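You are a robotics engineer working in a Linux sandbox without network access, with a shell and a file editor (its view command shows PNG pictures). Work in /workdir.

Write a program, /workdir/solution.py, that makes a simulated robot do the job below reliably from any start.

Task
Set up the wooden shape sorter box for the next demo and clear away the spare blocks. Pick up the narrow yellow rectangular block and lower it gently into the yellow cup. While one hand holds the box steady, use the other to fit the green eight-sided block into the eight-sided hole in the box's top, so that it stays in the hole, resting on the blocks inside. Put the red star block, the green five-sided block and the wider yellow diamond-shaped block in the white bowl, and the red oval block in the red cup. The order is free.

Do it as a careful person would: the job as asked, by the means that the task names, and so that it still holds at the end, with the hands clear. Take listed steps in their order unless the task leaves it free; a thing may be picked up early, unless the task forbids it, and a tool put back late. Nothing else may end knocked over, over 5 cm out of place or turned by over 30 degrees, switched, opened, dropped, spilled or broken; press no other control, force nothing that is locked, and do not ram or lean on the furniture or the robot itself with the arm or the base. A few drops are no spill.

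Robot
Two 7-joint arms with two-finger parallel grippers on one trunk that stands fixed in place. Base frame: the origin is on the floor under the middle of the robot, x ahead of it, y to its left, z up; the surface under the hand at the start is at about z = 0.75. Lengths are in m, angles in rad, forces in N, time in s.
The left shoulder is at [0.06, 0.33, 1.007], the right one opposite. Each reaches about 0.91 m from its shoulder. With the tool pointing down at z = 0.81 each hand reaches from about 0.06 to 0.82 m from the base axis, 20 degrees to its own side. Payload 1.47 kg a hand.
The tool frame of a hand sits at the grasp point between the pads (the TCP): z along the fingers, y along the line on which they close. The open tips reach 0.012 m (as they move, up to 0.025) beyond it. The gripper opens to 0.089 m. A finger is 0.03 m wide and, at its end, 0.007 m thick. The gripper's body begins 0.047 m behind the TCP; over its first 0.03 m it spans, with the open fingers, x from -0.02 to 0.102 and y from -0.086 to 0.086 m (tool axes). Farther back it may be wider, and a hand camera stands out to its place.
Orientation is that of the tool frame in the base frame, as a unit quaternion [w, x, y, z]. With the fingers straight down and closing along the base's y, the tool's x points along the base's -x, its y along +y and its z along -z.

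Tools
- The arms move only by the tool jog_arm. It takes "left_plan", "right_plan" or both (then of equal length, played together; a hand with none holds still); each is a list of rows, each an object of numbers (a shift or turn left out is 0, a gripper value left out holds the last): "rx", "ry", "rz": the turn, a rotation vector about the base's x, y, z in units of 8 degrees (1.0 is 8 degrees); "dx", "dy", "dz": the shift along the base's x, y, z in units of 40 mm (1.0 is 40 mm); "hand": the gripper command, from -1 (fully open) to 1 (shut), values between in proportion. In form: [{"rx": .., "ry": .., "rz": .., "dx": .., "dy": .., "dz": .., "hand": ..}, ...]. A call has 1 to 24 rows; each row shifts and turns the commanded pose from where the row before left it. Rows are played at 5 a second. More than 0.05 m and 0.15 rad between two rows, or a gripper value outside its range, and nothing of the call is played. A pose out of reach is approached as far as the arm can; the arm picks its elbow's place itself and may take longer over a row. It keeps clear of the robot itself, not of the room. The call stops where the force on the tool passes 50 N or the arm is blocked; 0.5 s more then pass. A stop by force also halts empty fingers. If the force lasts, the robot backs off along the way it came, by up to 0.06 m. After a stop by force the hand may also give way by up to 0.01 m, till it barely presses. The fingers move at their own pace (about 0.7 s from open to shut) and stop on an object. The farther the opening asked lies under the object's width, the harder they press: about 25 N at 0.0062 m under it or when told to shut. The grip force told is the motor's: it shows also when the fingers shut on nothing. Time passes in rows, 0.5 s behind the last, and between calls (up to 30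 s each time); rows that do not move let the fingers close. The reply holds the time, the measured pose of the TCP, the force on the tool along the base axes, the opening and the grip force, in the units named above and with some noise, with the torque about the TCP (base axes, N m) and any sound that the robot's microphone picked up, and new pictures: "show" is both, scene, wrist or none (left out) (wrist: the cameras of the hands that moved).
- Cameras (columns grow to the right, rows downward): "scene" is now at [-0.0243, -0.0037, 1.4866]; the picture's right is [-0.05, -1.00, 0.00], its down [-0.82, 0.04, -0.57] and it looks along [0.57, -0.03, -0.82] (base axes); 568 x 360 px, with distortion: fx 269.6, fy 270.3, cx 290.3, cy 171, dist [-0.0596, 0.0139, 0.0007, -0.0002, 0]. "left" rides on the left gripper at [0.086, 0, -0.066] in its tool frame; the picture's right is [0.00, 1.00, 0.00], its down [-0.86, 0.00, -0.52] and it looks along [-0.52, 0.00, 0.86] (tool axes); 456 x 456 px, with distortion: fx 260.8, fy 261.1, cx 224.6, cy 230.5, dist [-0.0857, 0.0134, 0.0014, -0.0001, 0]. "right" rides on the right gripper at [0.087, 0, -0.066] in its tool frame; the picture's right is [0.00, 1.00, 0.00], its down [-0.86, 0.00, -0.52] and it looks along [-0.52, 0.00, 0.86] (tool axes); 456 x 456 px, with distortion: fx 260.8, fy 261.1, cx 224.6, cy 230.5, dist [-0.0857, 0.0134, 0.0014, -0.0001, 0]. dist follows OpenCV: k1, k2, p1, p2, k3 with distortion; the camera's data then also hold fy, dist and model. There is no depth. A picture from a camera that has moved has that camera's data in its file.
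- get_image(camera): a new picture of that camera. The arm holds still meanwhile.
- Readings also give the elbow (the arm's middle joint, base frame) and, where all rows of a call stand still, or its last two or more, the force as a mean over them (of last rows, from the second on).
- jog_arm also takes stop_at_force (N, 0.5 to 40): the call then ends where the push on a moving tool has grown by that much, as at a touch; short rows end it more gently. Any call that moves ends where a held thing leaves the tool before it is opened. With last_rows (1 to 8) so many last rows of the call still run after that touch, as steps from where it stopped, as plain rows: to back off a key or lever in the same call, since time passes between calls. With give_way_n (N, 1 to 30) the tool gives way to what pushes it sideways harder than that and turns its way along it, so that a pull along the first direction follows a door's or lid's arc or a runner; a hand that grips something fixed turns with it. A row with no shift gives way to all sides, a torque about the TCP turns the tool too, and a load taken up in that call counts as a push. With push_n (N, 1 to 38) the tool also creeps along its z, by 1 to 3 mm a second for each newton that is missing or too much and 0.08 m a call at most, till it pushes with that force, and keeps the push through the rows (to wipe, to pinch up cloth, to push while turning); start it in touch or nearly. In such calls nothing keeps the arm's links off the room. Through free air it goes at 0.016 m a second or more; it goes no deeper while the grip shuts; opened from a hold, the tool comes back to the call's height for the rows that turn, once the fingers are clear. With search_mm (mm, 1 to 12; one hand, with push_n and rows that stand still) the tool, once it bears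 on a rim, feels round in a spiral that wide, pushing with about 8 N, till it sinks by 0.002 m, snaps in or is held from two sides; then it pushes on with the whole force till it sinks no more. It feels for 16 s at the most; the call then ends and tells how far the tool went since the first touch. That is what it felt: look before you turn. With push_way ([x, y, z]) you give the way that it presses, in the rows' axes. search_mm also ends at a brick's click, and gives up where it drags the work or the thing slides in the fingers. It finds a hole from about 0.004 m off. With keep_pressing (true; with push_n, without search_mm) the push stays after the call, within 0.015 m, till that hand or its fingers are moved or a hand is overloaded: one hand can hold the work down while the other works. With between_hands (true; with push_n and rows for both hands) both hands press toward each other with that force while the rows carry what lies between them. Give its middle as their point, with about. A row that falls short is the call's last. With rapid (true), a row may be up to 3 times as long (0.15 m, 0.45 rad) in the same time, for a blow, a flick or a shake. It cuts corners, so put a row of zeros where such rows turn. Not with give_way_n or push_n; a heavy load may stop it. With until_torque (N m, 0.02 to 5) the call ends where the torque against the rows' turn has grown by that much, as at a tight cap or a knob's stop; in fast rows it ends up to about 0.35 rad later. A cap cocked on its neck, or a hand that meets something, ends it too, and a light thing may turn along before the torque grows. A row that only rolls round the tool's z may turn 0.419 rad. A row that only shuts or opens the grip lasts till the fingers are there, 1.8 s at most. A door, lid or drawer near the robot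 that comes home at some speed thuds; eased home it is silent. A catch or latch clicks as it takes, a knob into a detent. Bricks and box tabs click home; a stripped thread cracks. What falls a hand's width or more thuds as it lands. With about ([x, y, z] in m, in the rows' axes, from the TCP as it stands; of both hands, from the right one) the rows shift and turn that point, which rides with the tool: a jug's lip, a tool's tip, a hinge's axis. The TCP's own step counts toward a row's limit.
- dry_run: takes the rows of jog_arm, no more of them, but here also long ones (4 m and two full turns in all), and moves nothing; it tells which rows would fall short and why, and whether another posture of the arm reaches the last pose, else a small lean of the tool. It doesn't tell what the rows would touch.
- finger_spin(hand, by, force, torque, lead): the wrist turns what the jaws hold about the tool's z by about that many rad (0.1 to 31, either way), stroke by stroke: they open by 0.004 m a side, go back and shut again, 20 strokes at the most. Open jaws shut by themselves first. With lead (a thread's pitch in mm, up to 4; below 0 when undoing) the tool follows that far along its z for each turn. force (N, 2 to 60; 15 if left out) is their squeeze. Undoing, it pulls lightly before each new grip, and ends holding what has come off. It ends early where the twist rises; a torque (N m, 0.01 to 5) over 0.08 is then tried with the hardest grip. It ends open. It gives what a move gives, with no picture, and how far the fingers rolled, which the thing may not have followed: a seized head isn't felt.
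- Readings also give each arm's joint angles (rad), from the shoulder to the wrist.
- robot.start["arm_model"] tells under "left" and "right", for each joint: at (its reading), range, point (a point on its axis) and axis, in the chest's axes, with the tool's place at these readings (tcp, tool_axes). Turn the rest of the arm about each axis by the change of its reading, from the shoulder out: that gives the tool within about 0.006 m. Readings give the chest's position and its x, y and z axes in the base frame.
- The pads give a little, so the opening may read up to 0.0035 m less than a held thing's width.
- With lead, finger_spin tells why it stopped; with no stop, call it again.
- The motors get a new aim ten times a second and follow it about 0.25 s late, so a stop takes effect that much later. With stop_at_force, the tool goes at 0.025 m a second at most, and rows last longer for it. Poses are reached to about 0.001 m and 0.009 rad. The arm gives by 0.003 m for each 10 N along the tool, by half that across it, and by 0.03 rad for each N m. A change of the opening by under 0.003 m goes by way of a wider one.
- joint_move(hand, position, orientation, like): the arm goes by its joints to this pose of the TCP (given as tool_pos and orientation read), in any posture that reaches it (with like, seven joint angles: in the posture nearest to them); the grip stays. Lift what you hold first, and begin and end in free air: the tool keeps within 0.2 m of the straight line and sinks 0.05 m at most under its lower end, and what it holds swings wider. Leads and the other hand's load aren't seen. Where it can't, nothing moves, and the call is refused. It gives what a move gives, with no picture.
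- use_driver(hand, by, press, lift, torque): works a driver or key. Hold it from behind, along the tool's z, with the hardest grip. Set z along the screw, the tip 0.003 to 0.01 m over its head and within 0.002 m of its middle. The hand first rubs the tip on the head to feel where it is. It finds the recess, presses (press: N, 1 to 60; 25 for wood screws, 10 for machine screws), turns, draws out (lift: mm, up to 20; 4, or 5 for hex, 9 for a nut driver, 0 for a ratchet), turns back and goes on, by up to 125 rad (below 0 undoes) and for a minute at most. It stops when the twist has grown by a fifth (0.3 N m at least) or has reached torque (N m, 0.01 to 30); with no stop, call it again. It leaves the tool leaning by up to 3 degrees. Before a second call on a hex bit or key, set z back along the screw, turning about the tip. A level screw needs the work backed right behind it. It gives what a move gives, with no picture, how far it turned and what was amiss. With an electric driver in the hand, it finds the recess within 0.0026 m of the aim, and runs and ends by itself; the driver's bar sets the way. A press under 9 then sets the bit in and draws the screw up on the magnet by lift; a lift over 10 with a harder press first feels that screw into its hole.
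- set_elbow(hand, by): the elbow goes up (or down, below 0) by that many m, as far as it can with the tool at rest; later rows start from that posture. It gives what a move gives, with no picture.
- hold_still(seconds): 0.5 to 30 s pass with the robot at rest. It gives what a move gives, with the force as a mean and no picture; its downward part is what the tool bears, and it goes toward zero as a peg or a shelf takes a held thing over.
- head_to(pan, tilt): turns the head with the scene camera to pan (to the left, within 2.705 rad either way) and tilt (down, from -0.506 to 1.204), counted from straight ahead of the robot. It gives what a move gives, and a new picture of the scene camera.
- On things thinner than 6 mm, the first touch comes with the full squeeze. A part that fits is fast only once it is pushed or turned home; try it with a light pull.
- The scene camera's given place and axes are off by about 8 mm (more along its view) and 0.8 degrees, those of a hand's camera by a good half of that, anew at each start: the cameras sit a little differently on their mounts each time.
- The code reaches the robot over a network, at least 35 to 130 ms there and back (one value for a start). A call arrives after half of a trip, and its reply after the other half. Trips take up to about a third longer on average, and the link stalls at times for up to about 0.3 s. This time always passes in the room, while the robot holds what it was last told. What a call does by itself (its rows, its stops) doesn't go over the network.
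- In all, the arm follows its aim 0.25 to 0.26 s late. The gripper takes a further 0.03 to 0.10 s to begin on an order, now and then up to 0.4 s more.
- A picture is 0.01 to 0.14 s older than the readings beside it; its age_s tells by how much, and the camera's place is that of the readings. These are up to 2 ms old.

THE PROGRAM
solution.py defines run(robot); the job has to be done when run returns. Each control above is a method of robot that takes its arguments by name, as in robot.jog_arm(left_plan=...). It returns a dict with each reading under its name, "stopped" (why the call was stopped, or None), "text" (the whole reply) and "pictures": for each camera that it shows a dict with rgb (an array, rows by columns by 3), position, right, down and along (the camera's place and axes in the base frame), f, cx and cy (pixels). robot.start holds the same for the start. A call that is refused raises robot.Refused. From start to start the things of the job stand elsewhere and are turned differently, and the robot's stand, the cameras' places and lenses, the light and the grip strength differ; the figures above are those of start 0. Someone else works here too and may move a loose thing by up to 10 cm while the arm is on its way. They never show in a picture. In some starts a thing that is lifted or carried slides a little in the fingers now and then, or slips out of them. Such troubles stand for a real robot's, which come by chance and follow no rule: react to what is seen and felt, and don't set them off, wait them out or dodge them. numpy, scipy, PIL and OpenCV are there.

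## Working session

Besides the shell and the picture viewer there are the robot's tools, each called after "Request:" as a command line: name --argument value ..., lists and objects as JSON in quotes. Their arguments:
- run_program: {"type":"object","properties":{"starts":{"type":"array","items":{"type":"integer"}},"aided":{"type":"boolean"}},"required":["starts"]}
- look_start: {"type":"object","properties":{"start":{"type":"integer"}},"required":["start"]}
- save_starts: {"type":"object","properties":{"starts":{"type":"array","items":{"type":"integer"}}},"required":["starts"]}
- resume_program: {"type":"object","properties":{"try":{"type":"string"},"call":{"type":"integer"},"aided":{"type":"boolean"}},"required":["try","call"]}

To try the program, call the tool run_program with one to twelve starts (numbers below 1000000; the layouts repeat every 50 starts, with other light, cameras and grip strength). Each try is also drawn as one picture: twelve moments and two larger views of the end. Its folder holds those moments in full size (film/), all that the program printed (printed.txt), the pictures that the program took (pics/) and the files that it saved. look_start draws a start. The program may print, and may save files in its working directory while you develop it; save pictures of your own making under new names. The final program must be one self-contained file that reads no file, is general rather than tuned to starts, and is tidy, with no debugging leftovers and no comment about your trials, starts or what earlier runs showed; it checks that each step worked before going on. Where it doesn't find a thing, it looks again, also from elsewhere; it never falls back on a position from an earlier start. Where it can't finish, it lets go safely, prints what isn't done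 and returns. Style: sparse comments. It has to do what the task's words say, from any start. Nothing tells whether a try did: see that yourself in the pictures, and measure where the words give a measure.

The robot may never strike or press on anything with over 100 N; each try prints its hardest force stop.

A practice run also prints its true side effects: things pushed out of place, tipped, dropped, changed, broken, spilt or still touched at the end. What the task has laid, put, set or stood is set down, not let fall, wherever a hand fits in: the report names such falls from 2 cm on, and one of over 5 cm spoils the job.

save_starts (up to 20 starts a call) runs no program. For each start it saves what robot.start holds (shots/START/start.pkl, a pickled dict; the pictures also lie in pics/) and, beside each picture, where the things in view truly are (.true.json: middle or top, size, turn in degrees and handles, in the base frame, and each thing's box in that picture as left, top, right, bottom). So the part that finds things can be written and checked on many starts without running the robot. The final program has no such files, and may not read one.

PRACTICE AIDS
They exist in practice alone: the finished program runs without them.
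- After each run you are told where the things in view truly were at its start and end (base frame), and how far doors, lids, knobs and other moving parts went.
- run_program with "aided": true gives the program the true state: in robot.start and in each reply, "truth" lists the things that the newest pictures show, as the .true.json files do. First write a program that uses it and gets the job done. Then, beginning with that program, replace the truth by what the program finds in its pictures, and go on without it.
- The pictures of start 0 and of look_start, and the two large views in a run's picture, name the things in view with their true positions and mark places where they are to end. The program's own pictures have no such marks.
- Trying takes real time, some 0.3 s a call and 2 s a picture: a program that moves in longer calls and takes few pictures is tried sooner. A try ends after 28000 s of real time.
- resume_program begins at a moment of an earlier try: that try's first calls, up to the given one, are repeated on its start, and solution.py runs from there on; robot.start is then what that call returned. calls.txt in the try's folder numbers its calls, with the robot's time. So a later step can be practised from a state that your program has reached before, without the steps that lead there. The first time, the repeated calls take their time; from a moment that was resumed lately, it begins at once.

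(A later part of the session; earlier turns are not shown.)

View /workdir/dev/g.png

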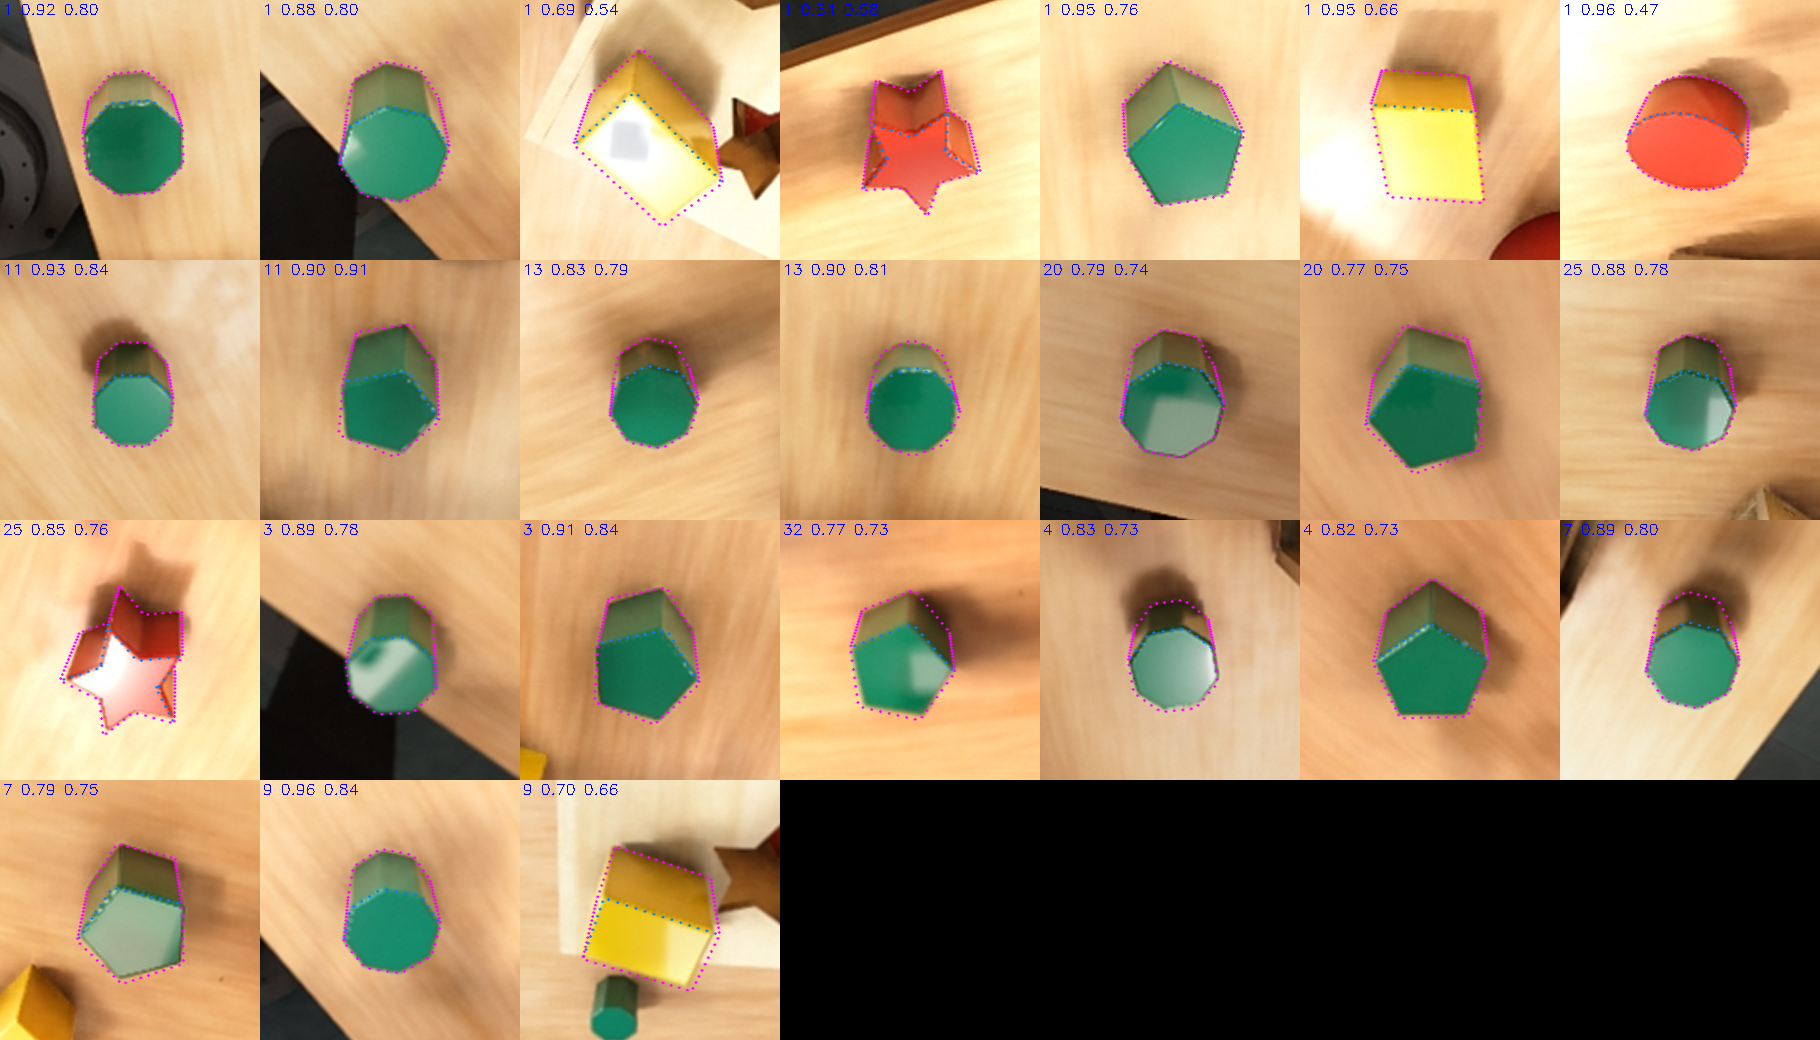

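```bash
cd /workdir && ls -la . src dev runs && cat src/a_head.py src/b_models.py
```

```text
.:
total 40
drwxr-xr-x  8 agent agent 4096 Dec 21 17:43 .
drwxr-xr-x 22 root  root  4096 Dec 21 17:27 ..
drwxr-xr-x  2 agent agent 4096 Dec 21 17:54 dev
drwxr-xr-x  2 agent agent 4096 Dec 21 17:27 pics
drwxr-xr-x 13 agent agent 4096 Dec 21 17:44 runs
drwxr-xr-x 42 agent agent 4096 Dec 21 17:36 shots
-rw-r--r--  1 agent agent 4716 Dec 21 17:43 solution.py
drwxr-xr-x  2 agent agent 4096 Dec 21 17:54 src
drwxr-xr-x  3 agent agent 4096 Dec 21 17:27 start0

dev:
total 29236
drwxr-xr-x 2 agent agent    4096 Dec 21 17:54 .
drwxr-xr-x 8 agent agent    4096 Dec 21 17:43 ..
-rw-r--r-- 1 agent agent    3739 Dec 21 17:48 ba.py
-rw-r--r-- 1 agent agent    1032 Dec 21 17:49 ba2.py
-rw-r--r-- 1 agent agent     765 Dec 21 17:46 cam0.py
-rw-r--r-- 1 agent agent    2992 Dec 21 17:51 col.py
-rw-r--r-- 1 agent agent    4716 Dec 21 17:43 collect.py
-rw-r--r-- 1 agent agent     179 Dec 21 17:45 data.py
-rw-r--r-- 1 agent agent    1358 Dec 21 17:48 f1.py
-rw-r--r-- 1 agent agent    2289 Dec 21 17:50 f2.py
-rw-r--r-- 1 agent agent 1728123 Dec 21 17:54 g.png
-rw-r--r-- 1 agent agent  675751 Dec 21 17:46 g2.png
-rw-r--r-- 1 agent agent     801 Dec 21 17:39 grid.py
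-rw-r--r-- 1 agent agent    1182 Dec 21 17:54 lib.py
-rw-r--r-- 1 agent agent 4157073 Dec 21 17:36 m0.png
-rw-r--r-- 1 agent agent 4083389 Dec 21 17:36 m16.png
-rw-r--r-- 1 agent agent 4124408 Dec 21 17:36 m24.png
-rw-r--r-- 1 agent agent 4064378 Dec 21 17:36 m32.png
-rw-r--r-- 1 agent agent 4058095 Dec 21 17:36 m8.png
-rw-r--r-- 1 agent agent     558 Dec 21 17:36 mont.py
-rw-r--r-- 1 agent agent    1813 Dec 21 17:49 mounts.pkl
-rw-r--r-- 1 agent agent  245397 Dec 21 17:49 obs.pkl
-rw-r--r-- 1 agent agent 6719833 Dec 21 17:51 px.pkl
-rw-r--r-- 1 agent agent    1313 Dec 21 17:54 t1.py
-rw-r--r-- 1 agent agent    1148 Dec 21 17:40 top.py
-rw-r--r-- 1 agent agent     242 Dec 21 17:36 truth.py

runs:
total 52
drwxr-xr-x 13 agent agent 4096 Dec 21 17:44 .
drwxr-xr-x  8 agent agent 4096 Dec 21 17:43 ..
drwxr-xr-x  4 agent agent 4096 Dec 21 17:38 003_start0
drwxr-xr-x  4 agent agent 4096 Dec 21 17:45 004_start1
drwxr-xr-x  4 agent agent 4096 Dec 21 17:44 004_start11
drwxr-xr-x  4 agent agent 4096 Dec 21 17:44 004_start13
drwxr-xr-x  4 agent agent 4096 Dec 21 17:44 004_start20
drwxr-xr-x  4 agent agent 4096 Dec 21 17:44 004_start25
drwxr-xr-x  4 agent agent 4096 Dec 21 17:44 004_start3
drwxr-xr-x  4 agent agent 4096 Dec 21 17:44 004_start32
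drwxr-xr-x  4 agent agent 4096 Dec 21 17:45 004_start4
drwxr-xr-x  4 agent agent 4096 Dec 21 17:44 004_start7
drwxr-xr-x  4 agent agent 4096 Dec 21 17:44 004_start9

src:
total 36
drwxr-xr-x 2 agent agent  4096 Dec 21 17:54 .
drwxr-xr-x 8 agent agent  4096 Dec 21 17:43 ..
-rw-r--r-- 1 agent agent  1069 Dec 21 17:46 a_head.py
-rw-r--r-- 1 agent agent  6061 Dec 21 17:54 b_models.py
-rw-r--r-- 1 agent agent 14067 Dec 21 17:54 c_vision.py
"""Shape sorter job: clear the spare blocks into the cups and the bowl, and seat the octagon in its hole."""
import cv2
import numpy as np
from scipy.ndimage import map_coordinates
from scipy.optimize import least_squares
from scipy.spatial.transform import Rotation

TABLE = 0.75
UP = np.array([0.0, 0.0, 1.0])
SHOULDER = {"left": np.array([0.06, 0.33, 1.007]), "right": np.array([0.06, -0.33, 1.007])}


def turn(vector):
    return Rotation.from_rotvec(vector).as_matrix()


def about_z(angle):
    return turn(np.multiply.outer(angle, UP))


def wrap(angle, period=2 * np.pi):
    return (angle + period / 2) % period - period / 2


def heading(angle):
    return np.stack([np.cos(angle), np.sin(angle)], -1)


def norm(vectors):
    return np.linalg.norm(vectors, axis=-1)


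def at_height(points, z):
    points = np.asarray(points, float)
    return np.concatenate([points[..., :2], np.full(points.shape[:-1] + (1,), z)], -1)


def ring(count, radii, phase=0.0):
    return heading(phase + np.arange(count) * 2 * np.pi / count) * np.resize(radii, count)[:, None]


# ---------------------------------------------------------------- the things

class Shape:
    """A prism or cone about its own z; grips are the directions in which the pads close on it."""

    def __init__(self, colour, outline, period, grips=(), height=0.04, taper=1.0, faces=(0,)):
        self.colour, self.outline, self.period, self.grips = colour, outline, period, np.array(grips, float)
        self.height, self.radius, self.smooth = height, norm(outline).max(), len(outline) > 12
        self.top = at_height(outline, height / 2)
        self.foot = at_height(outline * taper, -height / 2)
        self.corners = np.r_[self.top, self.foot]
        self.next = np.roll(np.arange(len(outline)), -1)
        sides = np.cross(self.top[self.next] - self.top, self.foot - self.top)
        self.sides = -sides / norm(sides)[:, None]
        hull = cv2.convexHull(outline.astype(np.float32))[:, 0]
        self.convex = len(hull) == len(outline)
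        self.rests = [np.eye(3)]
        for face in faces:
            down = self.sides[face] if self.convex else self.sides[face] + self.sides[face + 1]
            self.rests.append(turn([0, np.pi / 2, 0]) @ about_z(-np.arctan2(down[1], down[0])))

    def edges(self, eye, spacing):
        """Points, directions and silhouette flags of the edges that are seen from eye (own frame)."""
        side = ((eye - self.top) * self.sides).sum(1) > 0
        starts, ends, outer = [], [], []
        for loop, faced, sign in ((self.top, eye[2] > self.height / 2, 1), (self.foot, eye[2] < -self.height / 2, -1)):
            for i in np.flatnonzero(side | faced):
                a, b = (loop[i], loop[self.next[i]])[::sign if faced else -sign]
                starts.append(a), ends.append(b), outer.append(side[i] != faced)
        for i in np.flatnonzero(side != np.roll(side, 1)):
            a, b = (self.top[i], self.foot[i])[::1 if side[i] else -1]
            starts.append(a), ends.append(b), outer.append(True)
        points, ways, which = along_lines(np.array(starts), np.array(ends), spacing)
        outer = np.array(outer)[which]
        if not self.convex:
            toward = (eye - points) / norm(eye - points)[:, None]
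            seen = ~self.contains(points[:, None] + np.arange(0.003, 0.05, 0.004)[:, None] * toward[:, None]).any(1)
            beside = points + 0.0015 * np.cross(ways, toward)
            outer &= ~self.contains(beside[:, None] - np.arange(0, 0.06, 0.003)[:, None] * toward[:, None]).any(1)
            points, ways, outer = points[seen], ways[seen], outer[seen]
        return points, ways, outer

    def contains(self, points):
        first = np.arctan2(self.outline[0, 1], self.outline[0, 0])
        sector = ((np.arctan2(points[..., 1], points[..., 0]) - first) / (2 * np.pi) * len(self.outline))
        i = np.floor(sector).astype(int) % len(self.outline)
        return (((points - self.top[i]) * self.sides[i]).sum(-1) < 0) & (np.abs(points[..., 2]) < self.height / 2)


def along_lines(starts, ends, spacing):
    counts = np.maximum(1, np.round(norm(ends - starts) / spacing)).astype(int)
    which = np.repeat(np.arange(len(starts)), counts)
    share = np.concatenate([(np.arange(n) + 0.5) / n for n in counts])
    ways = (ends - starts)[which]
    return starts[which] + share[:, None] * ways, ways / norm(ways)[:, None], which


SQUARE = ring(4, np.sqrt(2), np.pi / 4)
FIFTH = 2 * np.pi / 5
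SHAPES = {
    "rectangle": Shape("yellow", SQUARE * [0.012, 0.019], np.pi, [0], faces=(0, 1)),
    "diamond": Shape("yellow", ring(4, [0.0245, 0.02]), np.pi, [0.886, -0.886]),
    "octagon": Shape("green", ring(8, 0.0178, np.pi / 8), np.pi / 4, np.arange(4) * np.pi / 4),
    "pentagon": Shape("green", ring(5, 0.0195, np.pi / 2), FIFTH, np.pi / 2 + np.arange(5) * FIFTH),
    "star": Shape("red", ring(10, [0.0216, 0.0103], np.pi / 2), FIFTH, np.pi / 2 + np.arange(5) * FIFTH),
    "oval": Shape("red", ring(24, 1, -np.pi / 24) * [0.0155, 0.0225], np.pi, [0]),
    "yellow cup": Shape("yellow", ring(32, 0.035), 0, height=0.059, taper=0.88),
    "red cup": Shape("red", ring(32, 0.04), 0, height=0.062, taper=0.88),
    "bowl": Shape("white", ring(40, 0.069), 0, height=0.056, taper=0.55),
    "box": Shape("wood", SQUARE * [0.071, 0.07], 2 * np.pi, height=0.143),
}
GOALS = {"rectangle": "yellow cup", "oval": "red cup", "star": "bowl", "pentagon": "bowl", "diamond": "bowl",
         "octagon": "box"}
VESSELS = ("yellow cup", "red cup", "bowl")
BOX_TOP = TABLE + SHAPES["box"].height
HOLE = np.array([-0.0279, -0.0315])
HOLES = [ring(8, 0.0194, np.pi / 8) + HOLE, SQUARE * 0.0154 + [-0.029, 0.0291],
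         ring(10, [0.0243, 0.0115], 0.481) + [0.0282, 0.0092]]


class Thing:
    """A shape at a pose; score tells how well it matched its picture."""

    def __init__(self, name, centre, axes=np.eye(3), score=0.0, exact=False):
        self.name, self.shape = name, SHAPES[name]
        self.centre, self.axes, self.score, self.exact = np.array(centre, float), axes, score, exact

    @classmethod
    def resting(cls, name, place, axes=np.eye(3), level=TABLE, **more):
        return cls(name, at_height(place, level - (SHAPES[name].corners @ axes[2]).min()), axes, **more)

    @property
    def corners(self):
        return self.to_base(self.shape.corners)

    @property
    def yaw(self):
        return np.arctan2(self.axes[1, 0], self.axes[0, 0])

    @property
    def upright(self):
        return abs(self.axes[2, 2]) > 0.9

    def to_base(self, points):
        return points @ self.axes.T + self.centre

    def to_own(self, points):
        return (points - self.centre) @ self.axes

    def moved(self, shift, spin=(0, 0, 0)):
        return Thing(self.name, self.centre + shift, turn(spin) @ self.axes, self.score, self.exact)

    def covers(self, place, margin=0.0):
        """Whether a place lies within this thing's footprint."""
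        if self.name == "box":
            return np.abs(self.to_own(at_height(place, BOX_TOP))[:2]).max() < 0.07 + margin
        return norm(place[:2] - self.centre[:2]) < self.shape.radius + margin
```

```bash
cd /workdir && cat src/c_vision.py
```

```text
# ---------------------------------------------------------------- seeing

CELL = 0.003
GRID = np.stack(np.meshgrid(np.arange(0.15, 1.0, CELL), np.arange(-0.66, 0.6, CELL), indexing="ij"), -1)


def disc(radius):
    size = 2 * int(round(radius)) + 1
    return cv2.getStructuringElement(cv2.MORPH_ELLIPSE, (size, size))


def sample(image, pixels, order=1):
    return map_coordinates(image, [pixels[..., 1], pixels[..., 0]], order=order, mode="nearest")


def mean_under(image, kernel):
    return cv2.filter2D(image, -1, kernel.astype(np.float32) / kernel.sum(), borderType=cv2.BORDER_CONSTANT)


class Camera:
    """A lens at a pose; mount corrects that pose (shift and turn, in the camera's own axes)."""

    def __init__(self, lens, origin, axes, mount=np.zeros(6)):
        self.lens, self.origin, self.axes = lens, origin + axes @ mount[:3], axes @ turn(mount[3:])
        self.focal, self.middle = np.array([lens["f"], lens["fy"]]), np.array([lens["cx"], lens["cy"]])

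    def project(self, points):
        local = (points - self.origin) @ self.axes
        x, y = np.moveaxis(np.clip(local[..., :2] / np.maximum(local[..., 2:], 1e-3), -2, 2), -1, 0)
        k1, k2, p1, p2, k3 = self.lens["dist"]
        r = x * x + y * y
        gain = 1 + r * (k1 + r * (k2 + r * k3))
        bent = [x * gain + 2 * p1 * x * y + p2 * (r + 2 * x * x), y * gain + p1 * (r + 2 * y * y) + 2 * p2 * x * y]
        return np.stack(bent, -1) * self.focal + self.middle

    def project_edges(self, points, ways):
        """Pixels, and the normals that point out of an outline that runs anticlockwise as seen."""
        pixels = self.project(points)
        along = self.project(points + 1e-3 * ways) - pixels
        return pixels, along[:, ::-1] * [-1, 1] / np.maximum(norm(along), 1e-9)[:, None]

    def on_level(self, pixel, z):
        flat = cv2.undistortPoints(((pixel - self.middle) / self.focal).reshape(1, 1, 2), np.eye(3),
                                   np.asarray(self.lens["dist"], float))
        ray = self.axes @ np.r_[flat[0, 0], 1]
        return self.origin + ray * (z - self.origin[2]) / min(ray[2], -1e-3)

    def scale(self, point):
        """Pixels to the metre at a point."""
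        return self.focal[0] / max((point - self.origin) @ self.axes[:, 2], 0.02)


class View(Camera):
    """A picture with its colour masks; blind marks what the robot's own hands hide."""

    def __init__(self, picture, mount=np.zeros(6)):
        axes = np.array([picture["right"], picture["down"], picture["along"]], float).T
        super().__init__(picture, np.array(picture["position"], float), axes, mount)
        self.rgb = cv2.GaussianBlur(picture["rgb"].astype(np.float32), (0, 0), 0.6)
        self.light = self.rgb[..., :2].mean(2)
        self.blind = np.zeros(self.light.shape, np.uint8)
        hue, sat, val = cv2.split(cv2.cvtColor(self.rgb / 255, cv2.COLOR_RGB2HSV))
        hue = (hue + 20) % 360 - 20
        beyond_wood = sat > np.interp(hue, [26, 29, 35, 41, 50, 58], [1.1, 0.9, 0.74, 0.6, 0.5, 0.38])
        masks = {
            "red": (hue < 16) & (sat > np.interp(val, [0.3, 0.8], [0.55, 0.2])) & (val > 0.15),
            "yellow": (hue < 64) & beyond_wood & (val > 0.2),
            "green": ((hue > np.where(val < 0.6, 55, 72)) & (hue < 176) & (val > 0.1)
                      & (sat > np.interp(val, [0.25, 0.6], [0.4, 0.15]))),
            "white": (sat < 0.17) & (val > 0.45),
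            "table": (hue > 12) & (hue < 70) & (sat > 0.15) & (val > 0.35) | (val > 0.9),
        }
        self.masks = {colour: mask.astype(np.float32) for colour, mask in masks.items()}
        gx, gy = (cv2.Sobel(self.rgb, -1, dx, 1 - dx, scale=1 / 8) for dx in (1, 0))
        self.tensor = [(a * b).sum(2) for a, b in ((gx, gx), (gx, gy), (gy, gy))]

    def silhouette(self, points, grow=0):
        mask = np.zeros_like(self.blind)
        if ((points - self.origin) @ self.axes[:, 2]).max() > 0.02:
            cv2.fillConvexPoly(mask, cv2.convexHull(np.round(self.project(points)).astype(np.int32)), 1)
        return cv2.dilate(mask, disc(grow)) if grow else mask

    def shows(self, pixels):
        inside = ((pixels > 3) & (pixels < np.array(self.blind.shape[::-1]) - 4)).all(-1)
        return inside & (sample(self.blind, pixels, 0) == 0)

    def from_above(self, image, z):
        pixels = self.project(at_height(GRID, z)).astype(np.float32)
        return cv2.remap(image * (self.blind == 0), pixels[..., 0], pixels[..., 1], cv2.INTER_LINEAR)

    def contrast(self, pixels, normals):
        """How clear an edge runs across the normals, from 0 to 1."""
        xx, xy, yy = (sample(part, pixels, 0) for part in self.tensor)
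        nx, ny = normals[..., 0], normals[..., 1]
        across = xx * nx * nx + 2 * xy * nx * ny + yy * ny * ny
        strength = np.sqrt(np.maximum(2 * across - (xx + yy), 0))
        return strength / (strength + 8)

    def agreement(self, pixels, normals, outer, colour):
        """How well an outline lies on edges, with its colour inside and not outside; pixels may be a batch."""
        mask, seen = self.masks[colour], self.shows(pixels)
        inside, outside = (sample(mask, pixels + step * normals, 0) for step in (-2.5, 2.5))
        value = self.contrast(pixels, normals) + 0.25 * np.where(outer, inside - 2 * outside, inside)
        weight = seen * np.where(outer, 1.0, 0.5)
        return (value * weight).sum(-1) / np.maximum(weight.sum(-1), 0.45 * len(outer))


def nearest_edges(image, pixels, normals, reach, rising=False):
    """The clearest edge within reach along each normal: its offset and its strength."""
    offsets = np.arange(-reach - 1, reach + 1.01, 0.5)
    lines = pixels[:, None] + offsets[:, None] * normals[:, None]
    aside = (normals[:, ::-1] * [1, -1])[:, None]
    planes = np.moveaxis(np.atleast_3d(image), -1, 0)
    profile = np.stack([sum(sample(plane, lines + k * aside) for k in (-1, 0, 1)) / 3 for plane in planes], -1)
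    step = profile[:, 3:] - profile[:, :-3]
    step = step[..., 0] if rising else norm(step)
    offsets = offsets[:-3] + 0.75
    best = np.clip((step * np.exp(-0.5 * (offsets / reach) ** 2)).argmax(1), 1, len(offsets) - 2)
    a, b, c = (step[np.arange(len(step)), best + k] for k in (-1, 0, 1))
    return offsets[best] + 0.5 * np.clip(0.5 * (a - c) / np.minimum(a - 2 * b + c, -1e-6), -1, 1), b


def shifts_within(reach, step=1.0):
    line = np.arange(-np.ceil(reach / step), np.ceil(reach / step) + 1) * step
    return np.stack(np.meshgrid(line, line), -1).reshape(-1, 1, 2)


def lock_on(image, shows, model, spread, reaches, rising=False, faint=8):
    """Adjusts the parameters of model(x) -> (pixels, normals) till it lies on the picture's edges.

    Gives the parameters and the share of the model's points that then lie on an edge."""
    x = np.zeros(len(spread))
    for reach in reaches:
        pixels, normals = model(x)
        offsets, strength = nearest_edges(image, pixels, normals, reach, rising)
        weight = shows(pixels) * np.clip(strength / (3 * faint), 0, 1) * (strength > faint)
        slopes = np.stack([((model(x + step)[0] - pixels) * normals).sum(1) * 100
                           for step in np.diag(spread) / 100], 1)
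        change, miss = np.zeros(len(x)), offsets
        for _ in range(6):
            weighted = slopes.T * (weight / (1 + (miss / (0.35 * reach)) ** 2))
            change = np.linalg.solve(weighted @ slopes + np.eye(len(x)), weighted @ offsets - x / spread)
            miss = offsets - slopes @ change
        x = x + change * spread
    return x, np.mean((weight > 0) & (np.abs(miss) < 1))


def outline_of(view, thing):
    points, ways, outer = thing.shape.edges(thing.to_own(view.origin), max(0.002, 4 / view.scale(thing.centre)))
    if thing.name in VESSELS:
        return points[outer], ways[outer], outer[outer]
    return points, ways, outer


def slide(view, thing, reach):
    """The thing, shifted on its level to where its outline agrees best with the picture."""
    points, ways, outer = outline_of(view, thing)
    pixels, normals = view.project_edges(thing.to_base(points), ways @ thing.axes.T)
    shifts = shifts_within(reach, max(1.0, reach / 6))
    scores = view.agreement(pixels + shifts, normals, outer, thing.shape.colour)
    centre = view.on_level(view.project(thing.centre) + shifts[scores.argmax(), 0], thing.centre[2])
    return Thing(thing.name, centre, thing.axes, scores.max())


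def refine(view, thing, freedoms):
    """The thing, fitted to the picture's edges; each row of freedoms is a likely shift and turn."""
    def placed(x):
        change = x @ freedoms
        return thing.moved(change[:3], change[3:])

    def model(x):
        moved = placed(x)
        return view.project_edges(moved.to_base(points), ways @ moved.axes.T)

    for reaches in ((4, 3), (2, 1.5)):
        points, ways, outer = outline_of(view, thing)
        thing = placed(lock_on(view.rgb, view.shows, model, np.ones(len(freedoms)), reaches)[0])
    points, ways, outer = outline_of(view, thing)
    thing.score = view.agreement(*model(np.zeros(len(freedoms))), outer, thing.shape.colour)
    thing.exact = True
    return thing


ON_LEVEL = np.diag([0.004, 0.004, 0, 0, 0, 0.15])[[0, 1, 5]]


def fit_block(view, place, level, names):
    """The block among names that best explains what is seen at a place, standing or else lying."""
    reach = 0.009 * view.scale(place)
    fits = []
    for lying in (False, True):
        for name in names:
            shape = SHAPES[name]
            for rest in shape.rests[1:] if lying else shape.rests[:1]:
                period = np.pi if lying else shape.period
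                yaws = np.linspace(0, period, int(np.ceil(period / 0.14)), endpoint=False)
                tries = [slide(view, Thing.resting(name, place, about_z(yaw) @ rest, level), reach) for yaw in yaws]
                for thing in sorted(tries, key=lambda t: -t.score)[:2]:
                    fits.append(refine(view, thing, ON_LEVEL))
                    fits[-1].score -= 0.03 * lying
    return max(fits, key=lambda t: t.score)


def find_vessel(view, name):
    """The cup or bowl, if the picture shows it."""
    shape = SHAPES[name]
    mask = view.masks[shape.colour]
    core = disc(0.8 * shape.radius / CELL)
    rim = view.from_above(mask, TABLE + shape.height)
    foot = mean_under(view.from_above(mask, TABLE + 0.01), disc(0.8 * norm(shape.foot[0, :2]) / CELL))
    around = disc((shape.radius + 0.016) / CELL)
    cv2.circle(around, (len(around) // 2,) * 2, int((shape.radius + 0.006) / CELL), 0, -1)
    fill = 0.6 * mean_under(rim, core) + 0.4 * foot - 0.5 * mean_under(rim, around)
    fill[np.abs(GRID[..., 1]) > 0.58] = 0
    fits = []
    for _ in range(3):
        cell = np.unravel_index(fill.argmax(), fill.shape)
        if fill[cell] < 0.3:
            break
        fill[norm(GRID - GRID[cell]) < shape.radius] = 0
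        thing = Thing.resting(name, GRID[cell])
        fits.append(refine(view, slide(view, thing, 0.012 * view.scale(thing.centre)), ON_LEVEL[:2]))
    return max(fits, key=lambda t: t.score, default=None)


HOLE_EDGES = along_lines(at_height(np.concatenate(HOLES), SHAPES["box"].height / 2),
                         at_height(np.concatenate([np.roll(hole, -1, 0) for hole in HOLES]), SHAPES["box"].height / 2),
                         0.0035)[:2]


def fit_box(view, box):
    """The box, fitted by the rims of the three holes in its top."""
    def placed(x):
        return box.moved([x[0], x[1], 0], [0, 0, x[2]])

    def model(x):
        moved = placed(x)
        return view.project_edges(moved.to_base(HOLE_EDGES[0]), HOLE_EDGES[1] @ moved.axes.T)

    top = at_height(box.centre, BOX_TOP)
    pixels, normals = model(np.zeros(3))
    shifts = shifts_within(0.008 * view.scale(top))
    rise = sample(view.light, pixels + shifts + 1.5 * normals, 0) - sample(view.light, pixels + shifts - 1.5 * normals, 0)
    shift = shifts[(np.clip(rise, -40, 40) * view.shows(pixels + shifts)).sum(1).argmax(), 0]
    box = box.moved(view.on_level(view.project(top) + shift, BOX_TOP) - top)
    x, share = lock_on(view.light, view.shows, model, np.array([0.004, 0.004, 0.1]), (3, 3, 2, 1.5), True)
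    return Thing("box", placed(x).centre, placed(x).axes, share, True)


def find_box(view):
    """The box, if the picture shows the holes in its top."""
    top = view.from_above(view.rgb[..., 1:].mean(2), BOX_TOP)
    plate = cv2.morphologyEx(top, cv2.MORPH_CLOSE, disc(0.024 / CELL))
    dark = np.clip((plate - top) / (0.35 * plate + 1), 0, 1) * (plate > 110)
    half = int(0.09 / CELL)

    def stencil(polygons, yaw):
        image = np.zeros((2 * half + 1,) * 2, np.uint8)
        for polygon in polygons:
            cells = (polygon @ about_z(yaw)[:2, :2].T / CELL + half)[:, ::-1]
            cv2.fillPoly(image, [np.round(cells * 16).astype(np.int32)], 1, shift=4)
        return image

    tries = []
    for yaw in np.arange(0, 2 * np.pi, np.pi / 24):
        holes = stencil(HOLES, yaw)
        wood = stencil([SQUARE * 0.062], yaw) & (1 - holes)
        score = mean_under(dark, holes) - mean_under(np.maximum(dark, top < 80), wood)
        cell = np.unravel_index(score.argmax(), score.shape)
        tries.append(Thing.resting("box", GRID[cell], about_z(yaw), score=score[cell]))
    fits = [fit_box(view, box) for box in sorted(tries, key=lambda t: -t.score)[:6] if box.score > 0.15]
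    return max(fits, key=lambda t: t.score, default=None)


def find_patches(view, colour, hidden):
    """Pixel and area of each patch of a colour outside the hidden mask."""
    mask = (view.masks[colour] * (hidden == 0) * (view.blind == 0)).astype(np.uint8)
    mask = cv2.morphologyEx(cv2.morphologyEx(mask, cv2.MORPH_CLOSE, disc(1)), cv2.MORPH_OPEN, disc(1))
    patches = []
    for contour in cv2.findContours(mask, cv2.RETR_EXTERNAL, cv2.CHAIN_APPROX_NONE)[0]:
        moments = cv2.moments(cv2.convexHull(contour))
        if moments["m00"] > 12:
            patches.append((np.array([moments["m10"], moments["m01"]]) / moments["m00"], moments["m00"]))
    return patches
```

```bash
cd /workdir && cat dev/lib.py dev/data.py dev/t1.py dev/f2.py dev/collect.py dev/grid.py dev/truth.py
```

```text
import glob,sys,pickle,time
sys.path.insert(0,'/workdir/dev')
for f in sorted(glob.glob('/workdir/src/[a-e]_*.py')): exec(compile(open(f).read(),f,'exec'))
from data import logs
from grid import grid
from truth import truth
TN={'box':'shape sorter box','yellow cup':'cup yellow_top','red cup':'cup red_top','bowl':'bowl_top'}
def true_thing(T,n):
    t=T.get(TN.get(n,n+' block'))
    if t is None: return None
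    if 'top' in t: return Thing.resting(n,np.array(t['top']))
    return Thing(n,t['centre'],about_z(np.radians(t['yaw'])))
def draw(v,things,scale=1,im=None):
    if im is None: im=cv2.resize(v.lens['rgb'][...,::-1],None,fx=scale,fy=scale,interpolation=cv2.INTER_CUBIC).copy()
    for t in things:
        if t is None: continue
        if t.name=='box': P=t.to_base(HOLE_EDGES[0]); outer=np.ones(len(P),bool)
        else: P,_,outer=outline_of(v,t); P=t.to_base(P)
        for p,o in zip((v.project(P)+.5)*scale-.5,outer): cv2.circle(im,tuple((p*8).astype(int)),6,(255,0,255) if o else (255,128,0),-1,cv2.LINE_AA,3)
    return im
def err(a,b):
    e=(a.centre-b.centre)[:2]*1000
    return np.r_[e,np.degrees(wrap(a.yaw-b.yaw,a.shape.period)) if a.shape.period else 0]
import glob,pickle
def logs(pat='004_*'):
    return {int(f.split('start')[1].split('/')[0]):pickle.load(open(f,'rb')) for f in sorted(glob.glob(f'/workdir/runs/{pat}/log.pkl'))}
from lib import *
L=logs(); M=pickle.load(open('/workdir/dev/mounts.pkl','rb'))
R={}; ims=[]
for s in L:
    T=L[s][-1]['all']
    for e in L[s]:
        n=e['tag'].replace(' block','')
        if n not in GOALS: continue
        v=View(e['pic'],M[s,e['cam']]); t=true_thing(T,n); t0=time.time()
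        P=find_patches(v,t.shape.colour,v.blind)
        p=min((v.on_level(p,t.centre[2]+0.005) for p,a in P),key=lambda p:norm(p-t.centre))
        names=[k for k in GOALS if SHAPES[k].colour==t.shape.colour]
        f=[fit_block(v,p,t.centre[2]-0.02,[k]) for k in sorted(names,key=lambda k:k!=n)]
        R.setdefault(n,[]).append(np.r_[norm((p-t.centre)[:2])*1000,err(f[0],t),f[0].score,f[1].score,f[0].upright,time.time()-t0])
        if f[0].score-f[1].score<0.12 or not f[0].upright or len(R[n])==1:
            im=draw(v,[f[0]],2); u=(v.project(t.centre)*2).astype(int).clip(130,780); im=im[u[1]-130:u[1]+130,u[0]-130:u[0]+130].copy()
            cv2.putText(im,f'{s} {f[0].score:.2f} {f[1].score:.2f}',(2,14),0,.5,(255,0,0)); ims.append(im)
np.set_printoptions(precision=2,suppress=True,linewidth=150)
for n,r in R.items():
    r=np.array(r); print(n,len(r),'max',np.abs(r).max(0),'min score',r[:,4].min().round(2),'min gap',(r[:,4]-r[:,5]).min().round(2),'up',r[:,6].mean())
grid(ims,'/workdir/dev/g.png',7)
from ba import *
from f1 import tool
L=logs(); M=pickle.load(open('/workdir/dev/mounts.pkl','rb'))
F0=np.array([.015,.007,.012,.012,.015,0.0])
def fing(F,w):
    hx,t,zt,zi,hb,yi=F
    segs=[([hx,t,zt-.014],[hx,t,zt-.002],6),([hx,t-.001,zt],[hx,.0025,zt],4),([.011,yi,zi],[-.011,yi,zi],8),([-hb,yi,zi-.004],[-hb,yi,zi-.03],8)]
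    P=[];T=[]
    for sg in(1,-1):
        for a,b,n in segs:
            a=np.array(a)+[0,w,0];b=np.array(b)+[0,w,0]
            P+=list(np.linspace(a,b,n)*[1,sg,1]); T+=[(b-a)/norm(b-a)*[1,sg,1]*sg]*n
    return np.array(P),np.array(T)
def toolpic(E,h):
    o=[];A=[]
    for e in E:
        p,R=tool(e['state'],h); v=View(e['pic']); o.append((v.o-p)@R); A.append(R.T@v.R)
    A=np.mean(A,0); return dict(E[0]['pic'],position=np.mean(o,0),right=A[:,0],down=A[:,1],along=A[:,2])
if __name__=='__main__':
  O={}
  for s in L:
    for h in ['left','right']:
        E=[e for e in L[s] if e['cam']==h and e['state'][h+'_opening']>0.085]
        pic=toolpic(E,h); w=np.mean([e['state'][h+'_opening'] for e in E])/2
        lum=cv2.GaussianBlur(np.sort([e['pic']['rgb'].astype('f').mean(2) for e in E],0)[-4:].mean(0),(0,0),0.6)
        P,T=fing(F0,w); m=M[s,h].copy()
        for k in(8,4,2):
            q,n,a=measure(View(pic,m),lum,P,T,k)
            m=least_squares(lambda m:np.r_[((View(pic,m).project(P)-q)*n).sum(1),m[:3]/.01,m[3:]/.01],m,loss='soft_l1').x
        O[s,h]=(pic,w,q,n,a)
  print(np.round(a))
  r=least_squares(lambda F:np.r_[np.concatenate([((View(O[k][0],M[k]).project(fing(F,O[k][1])[0])-O[k][2])*O[k][3]).sum(1) for k in O]),(F-F0)/[1e-5,.002,.002,.002,.0002,.0002]],F0)
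  F=r.x; print(np.round(F*1000,2),r.fun.std())
  X=np.array([[0,0,.02],[0,0,.07],[0.03,0,.15]]); D=[]
  for k,(pic,w,q,n,a) in O.items():
    P,T=fing(F,w)
    r=least_squares(lambda m:np.r_[((View(pic,m).project(P)-q)*n).sum(1)/0.5,m[:3]/[.002,.002,.005],m[3:]/.007],np.zeros(6),loss='soft_l1')
    def err(m):
        vt=View(pic,M[k]); v=View(pic,m); d=((X-vt.o)@vt.R)@v.R.T; return (v.o+d*((X[:,2]-v.o[2])/d[:,2])[:,None]-X)[:,:2].ravel()*1000
    D.append(np.r_[err(np.zeros(6)),err(r.x)])
    print(k,round(w*2,4),(r.fun[:-6].std()/2).round(2),np.round(r.x*1000,1),np.round(M[k]*1000,1),np.round(err(r.x),1))
  print(np.round(np.sqrt(np.mean(np.square(D),0)),2))
import numpy as np, pickle, time
from scipy.spatial.transform import Rotation as Rot
SH={'left':np.array([0.06,0.33,1.007]),'right':np.array([0.06,-0.33,1.007])}
D=np.diag([1.,-1,-1])
def axes(p):
    return (Rot.from_rotvec([p[5],-p[4],0])*Rot.from_euler('z',p[3])).as_matrix()@D
def read(r,h,yaw):
    w,x,y,z=r[h+'_orientation']; R=Rot.from_quat([x,y,z,w]).as_matrix()
    t=R[:,2]; n=np.hypot(t[0],t[1]); l=t[:2]*(np.arctan2(n,-t[2])/n if n>1e-9 else 0)
    X=Rot.from_rotvec([-l[1],l[0],0]).apply(R[:,0]); a=np.arctan2(X[1],X[0])
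    a=yaw+(a-yaw+np.pi)%(2*np.pi)-np.pi
    return np.r_[r[h+'_tool_pos'],a,l]
def stretch(h,p):
    z=axes(p)[:,2]; d=p[:3]-0.247*z-SH[h]; a=d@z
    return np.hypot(a,np.linalg.norm(d-a*z)-0.076)
def az(h,p): return np.arctan2(p[1]-SH[h][1],p[0]-SH[h][0])
def reach(h,p):
    p=np.array(p,float); a=az(h,p)
    for k in range(20):
        if stretch(h,p)<0.635: return p
        p[4:]+=0.04*np.array([np.cos(a),np.sin(a)])
def run(robot):
    rng=np.random.default_rng(int(abs(robot.start['left_tool_pos'][2])*1e4))
    T={}; log=[]; P={}; S={}
    def note(r):
        for t in r.get('truth',[]) or []: T[t['name']+('_top' if 'top' in t else '')]=t
        if 'left_tool_pos' in r:
            S['r']=r
            for h in SH: P[h]=read(r,h,P[h][3] if h in P else (1 if h=='left' else -1)*r[h+'_joint angles'][6]+az(h,r[h+'_tool_pos']))
    note(robot.start)
    def rows(h,vias,hand):
        cur=P[h]; out=[]
        for v in vias:
            v=np.array(v,float); d=v-cur
            n=int(max(1,np.ceil(np.linalg.norm(d[:3])/0.045),np.ceil(np.linalg.norm(d[3:])/0.135)))
            for k in range(n):
                a,b=cur+d*k/n,cur+d*(k+1)/n
                rv=Rot.from_matrix(axes(b)@axes(a).T).as_rotvec()
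                row=dict(zip(['dx','dy','dz','rx','ry','rz'],map(float,np.r_[(b-a)[:3]/0.04,np.degrees(rv)/8])))
                if hand is not None: row['hand']=hand
                out.append(row)
            cur=v
        return out
    def move(h,vias,hand=None):
        R=rows(h,vias,hand)
        for k in range(0,len(R),24):
            r=robot.jog_arm(**{h+'_plan':R[k:k+24]}); note(r)
        e=P[h]-vias[-1]
        print(h,'to',np.round(vias[-1],2),'err',np.round(e*1000,1),r['stopped'],r[h+'_joint angles'])
    def shot(c,tag):
        r=robot.get_image(camera=c); note(r)
        log.append(dict(tag=tag,cam=c,pic=r['pictures'][c],truth=r['truth'],state={k:v for k,v in S['r'].items() if k not in('pictures','text','truth')},all=dict(T)))
    def goto(h,p):
        p=reach(h,p)
        if p is None: return False
        a=P[h].copy(); a[2]=max(a[2],1.02); b=p.copy(); b[2]=max(b[2],1.02)
        a,b=reach(h,a),reach(h,b)
        if b is None: return False
        move(h,[a,b,p]); return True
    park={'left':[0.3,0.52,1.1,0,0,0],'right':[0.3,-0.52,1.1,0,0,0]}
    for h in SH:
        p=np.array(park[h],float); p[3]=P[h][3]*0.4; move(h,[p]); park[h]=p
    note(robot.head_to(pan=-0.08,tilt=0.92)); shot('scene','scene')
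    for h,s in (('left',1),('right',-1)):
        for p in ([0.42,0.16*s,1.08,0,0.3,0],[0.62,0.18*s,1.08,-s*0.6,0.2,-0.1*s]):
            goto(h,p); shot(h,'survey')
        goto(h,park[h])
    def c(n): return np.array(T[n].get('centre',T[n].get('top')))
    def safe(h,p):
        R=axes(p); pts=p[:3]+np.array([[x,y,z] for x in(-0.04,0.03,0.105) for y in(-0.09,0,0.09) for z in(-0.047,)]+[[0,y,0.025] for y in(-0.05,0.05)])@R.T
        b=c('shape sorter box')
        return not np.any((np.hypot(*(pts[:,:2]-b[:2]).T)<0.12)&(pts[:,2]<0.95)) and not np.any((pts[:,0]>0.58)&(pts[:,1]>0.3))
    def view(h,n,z,k,spread=2.0):
        if n not in T: return
        for i in range(k):
            for t in range(30):
                q=c(n); yaw=az(h,q)+(rng.uniform(-spread,spread) if k<3 else (i-1)*1.3+rng.uniform(-0.5,0.5))
                p=reach(h,np.r_[q[:2]+rng.normal(0,0.01,2),z+rng.uniform(0,0.03)+t*0.003,yaw,0,0])
                if p is not None and safe(h,p):
                    if goto(h,p): shot(h,n)
                    break
    for h in SH:
        view(h,'shape sorter box',0.98,3)
        if h=='left':
            view(h,'octagon block',0.86,2); view(h,'rectangle block',0.99,1); view(h,'cup yellow_top',0.9,1)
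            goto(h,[0.5,0.33,0.98,-1.4,0,0])
        else:
            for n in ['star block','pentagon block','diamond block','oval block']: view(h,n,0.86,1)
            for n in ['cup yellow_top','cup red_top','bowl_top']: view(h,n,0.9,1)
            goto(h,[0.52,-0.33,0.98,1.4,0,0])
        shot(h,'fingers')
        for g in (0.1,1):
            move(h,[P[h]],g); move(h,[P[h]],g); shot(h,'fingers')
        move(h,[P[h]],-1); goto(h,park[h])
    pickle.dump(log,open('log.pkl','wb'))
import sys,cv2,numpy as np
def grid(files,out,cols=4,scale=1.0,crop=None):
    ims=[]
    for f in files:
        im=cv2.imread(f) if isinstance(f,str) else f
        if crop: im=im[crop[1]:crop[3],crop[0]:crop[2]]
        im=cv2.resize(im,None,fx=scale,fy=scale,interpolation=cv2.INTER_CUBIC if scale>=1 else cv2.INTER_AREA)
        if isinstance(f,str): cv2.putText(im,f.split('/')[-1][:-4],(3,14),0,0.5,(255,0,255),1)
        ims.append(im)
    H=max(i.shape[0] for i in ims); W=max(i.shape[1] for i in ims)
    rows=-(-len(ims)//cols)
    M=np.zeros((rows*H,cols*W,3),np.uint8)
    for k,im in enumerate(ims): M[k//cols*H:k//cols*H+im.shape[0],k%cols*W:k%cols*W+im.shape[1]]=im
    cv2.imwrite(out,M)
if __name__=='__main__':
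    grid(sys.argv[4:],sys.argv[1],int(sys.argv[2]),float(sys.argv[3]))
import json,pickle
def truth(s):
    T={}
    for c in ['scene','left','right']:
        for t in json.load(open(f'/workdir/shots/{s}/pics/000_{c}.true.json'))['things']:
            T[t['name']+('_top' if 'top' in t else '')]=t
    return T
```

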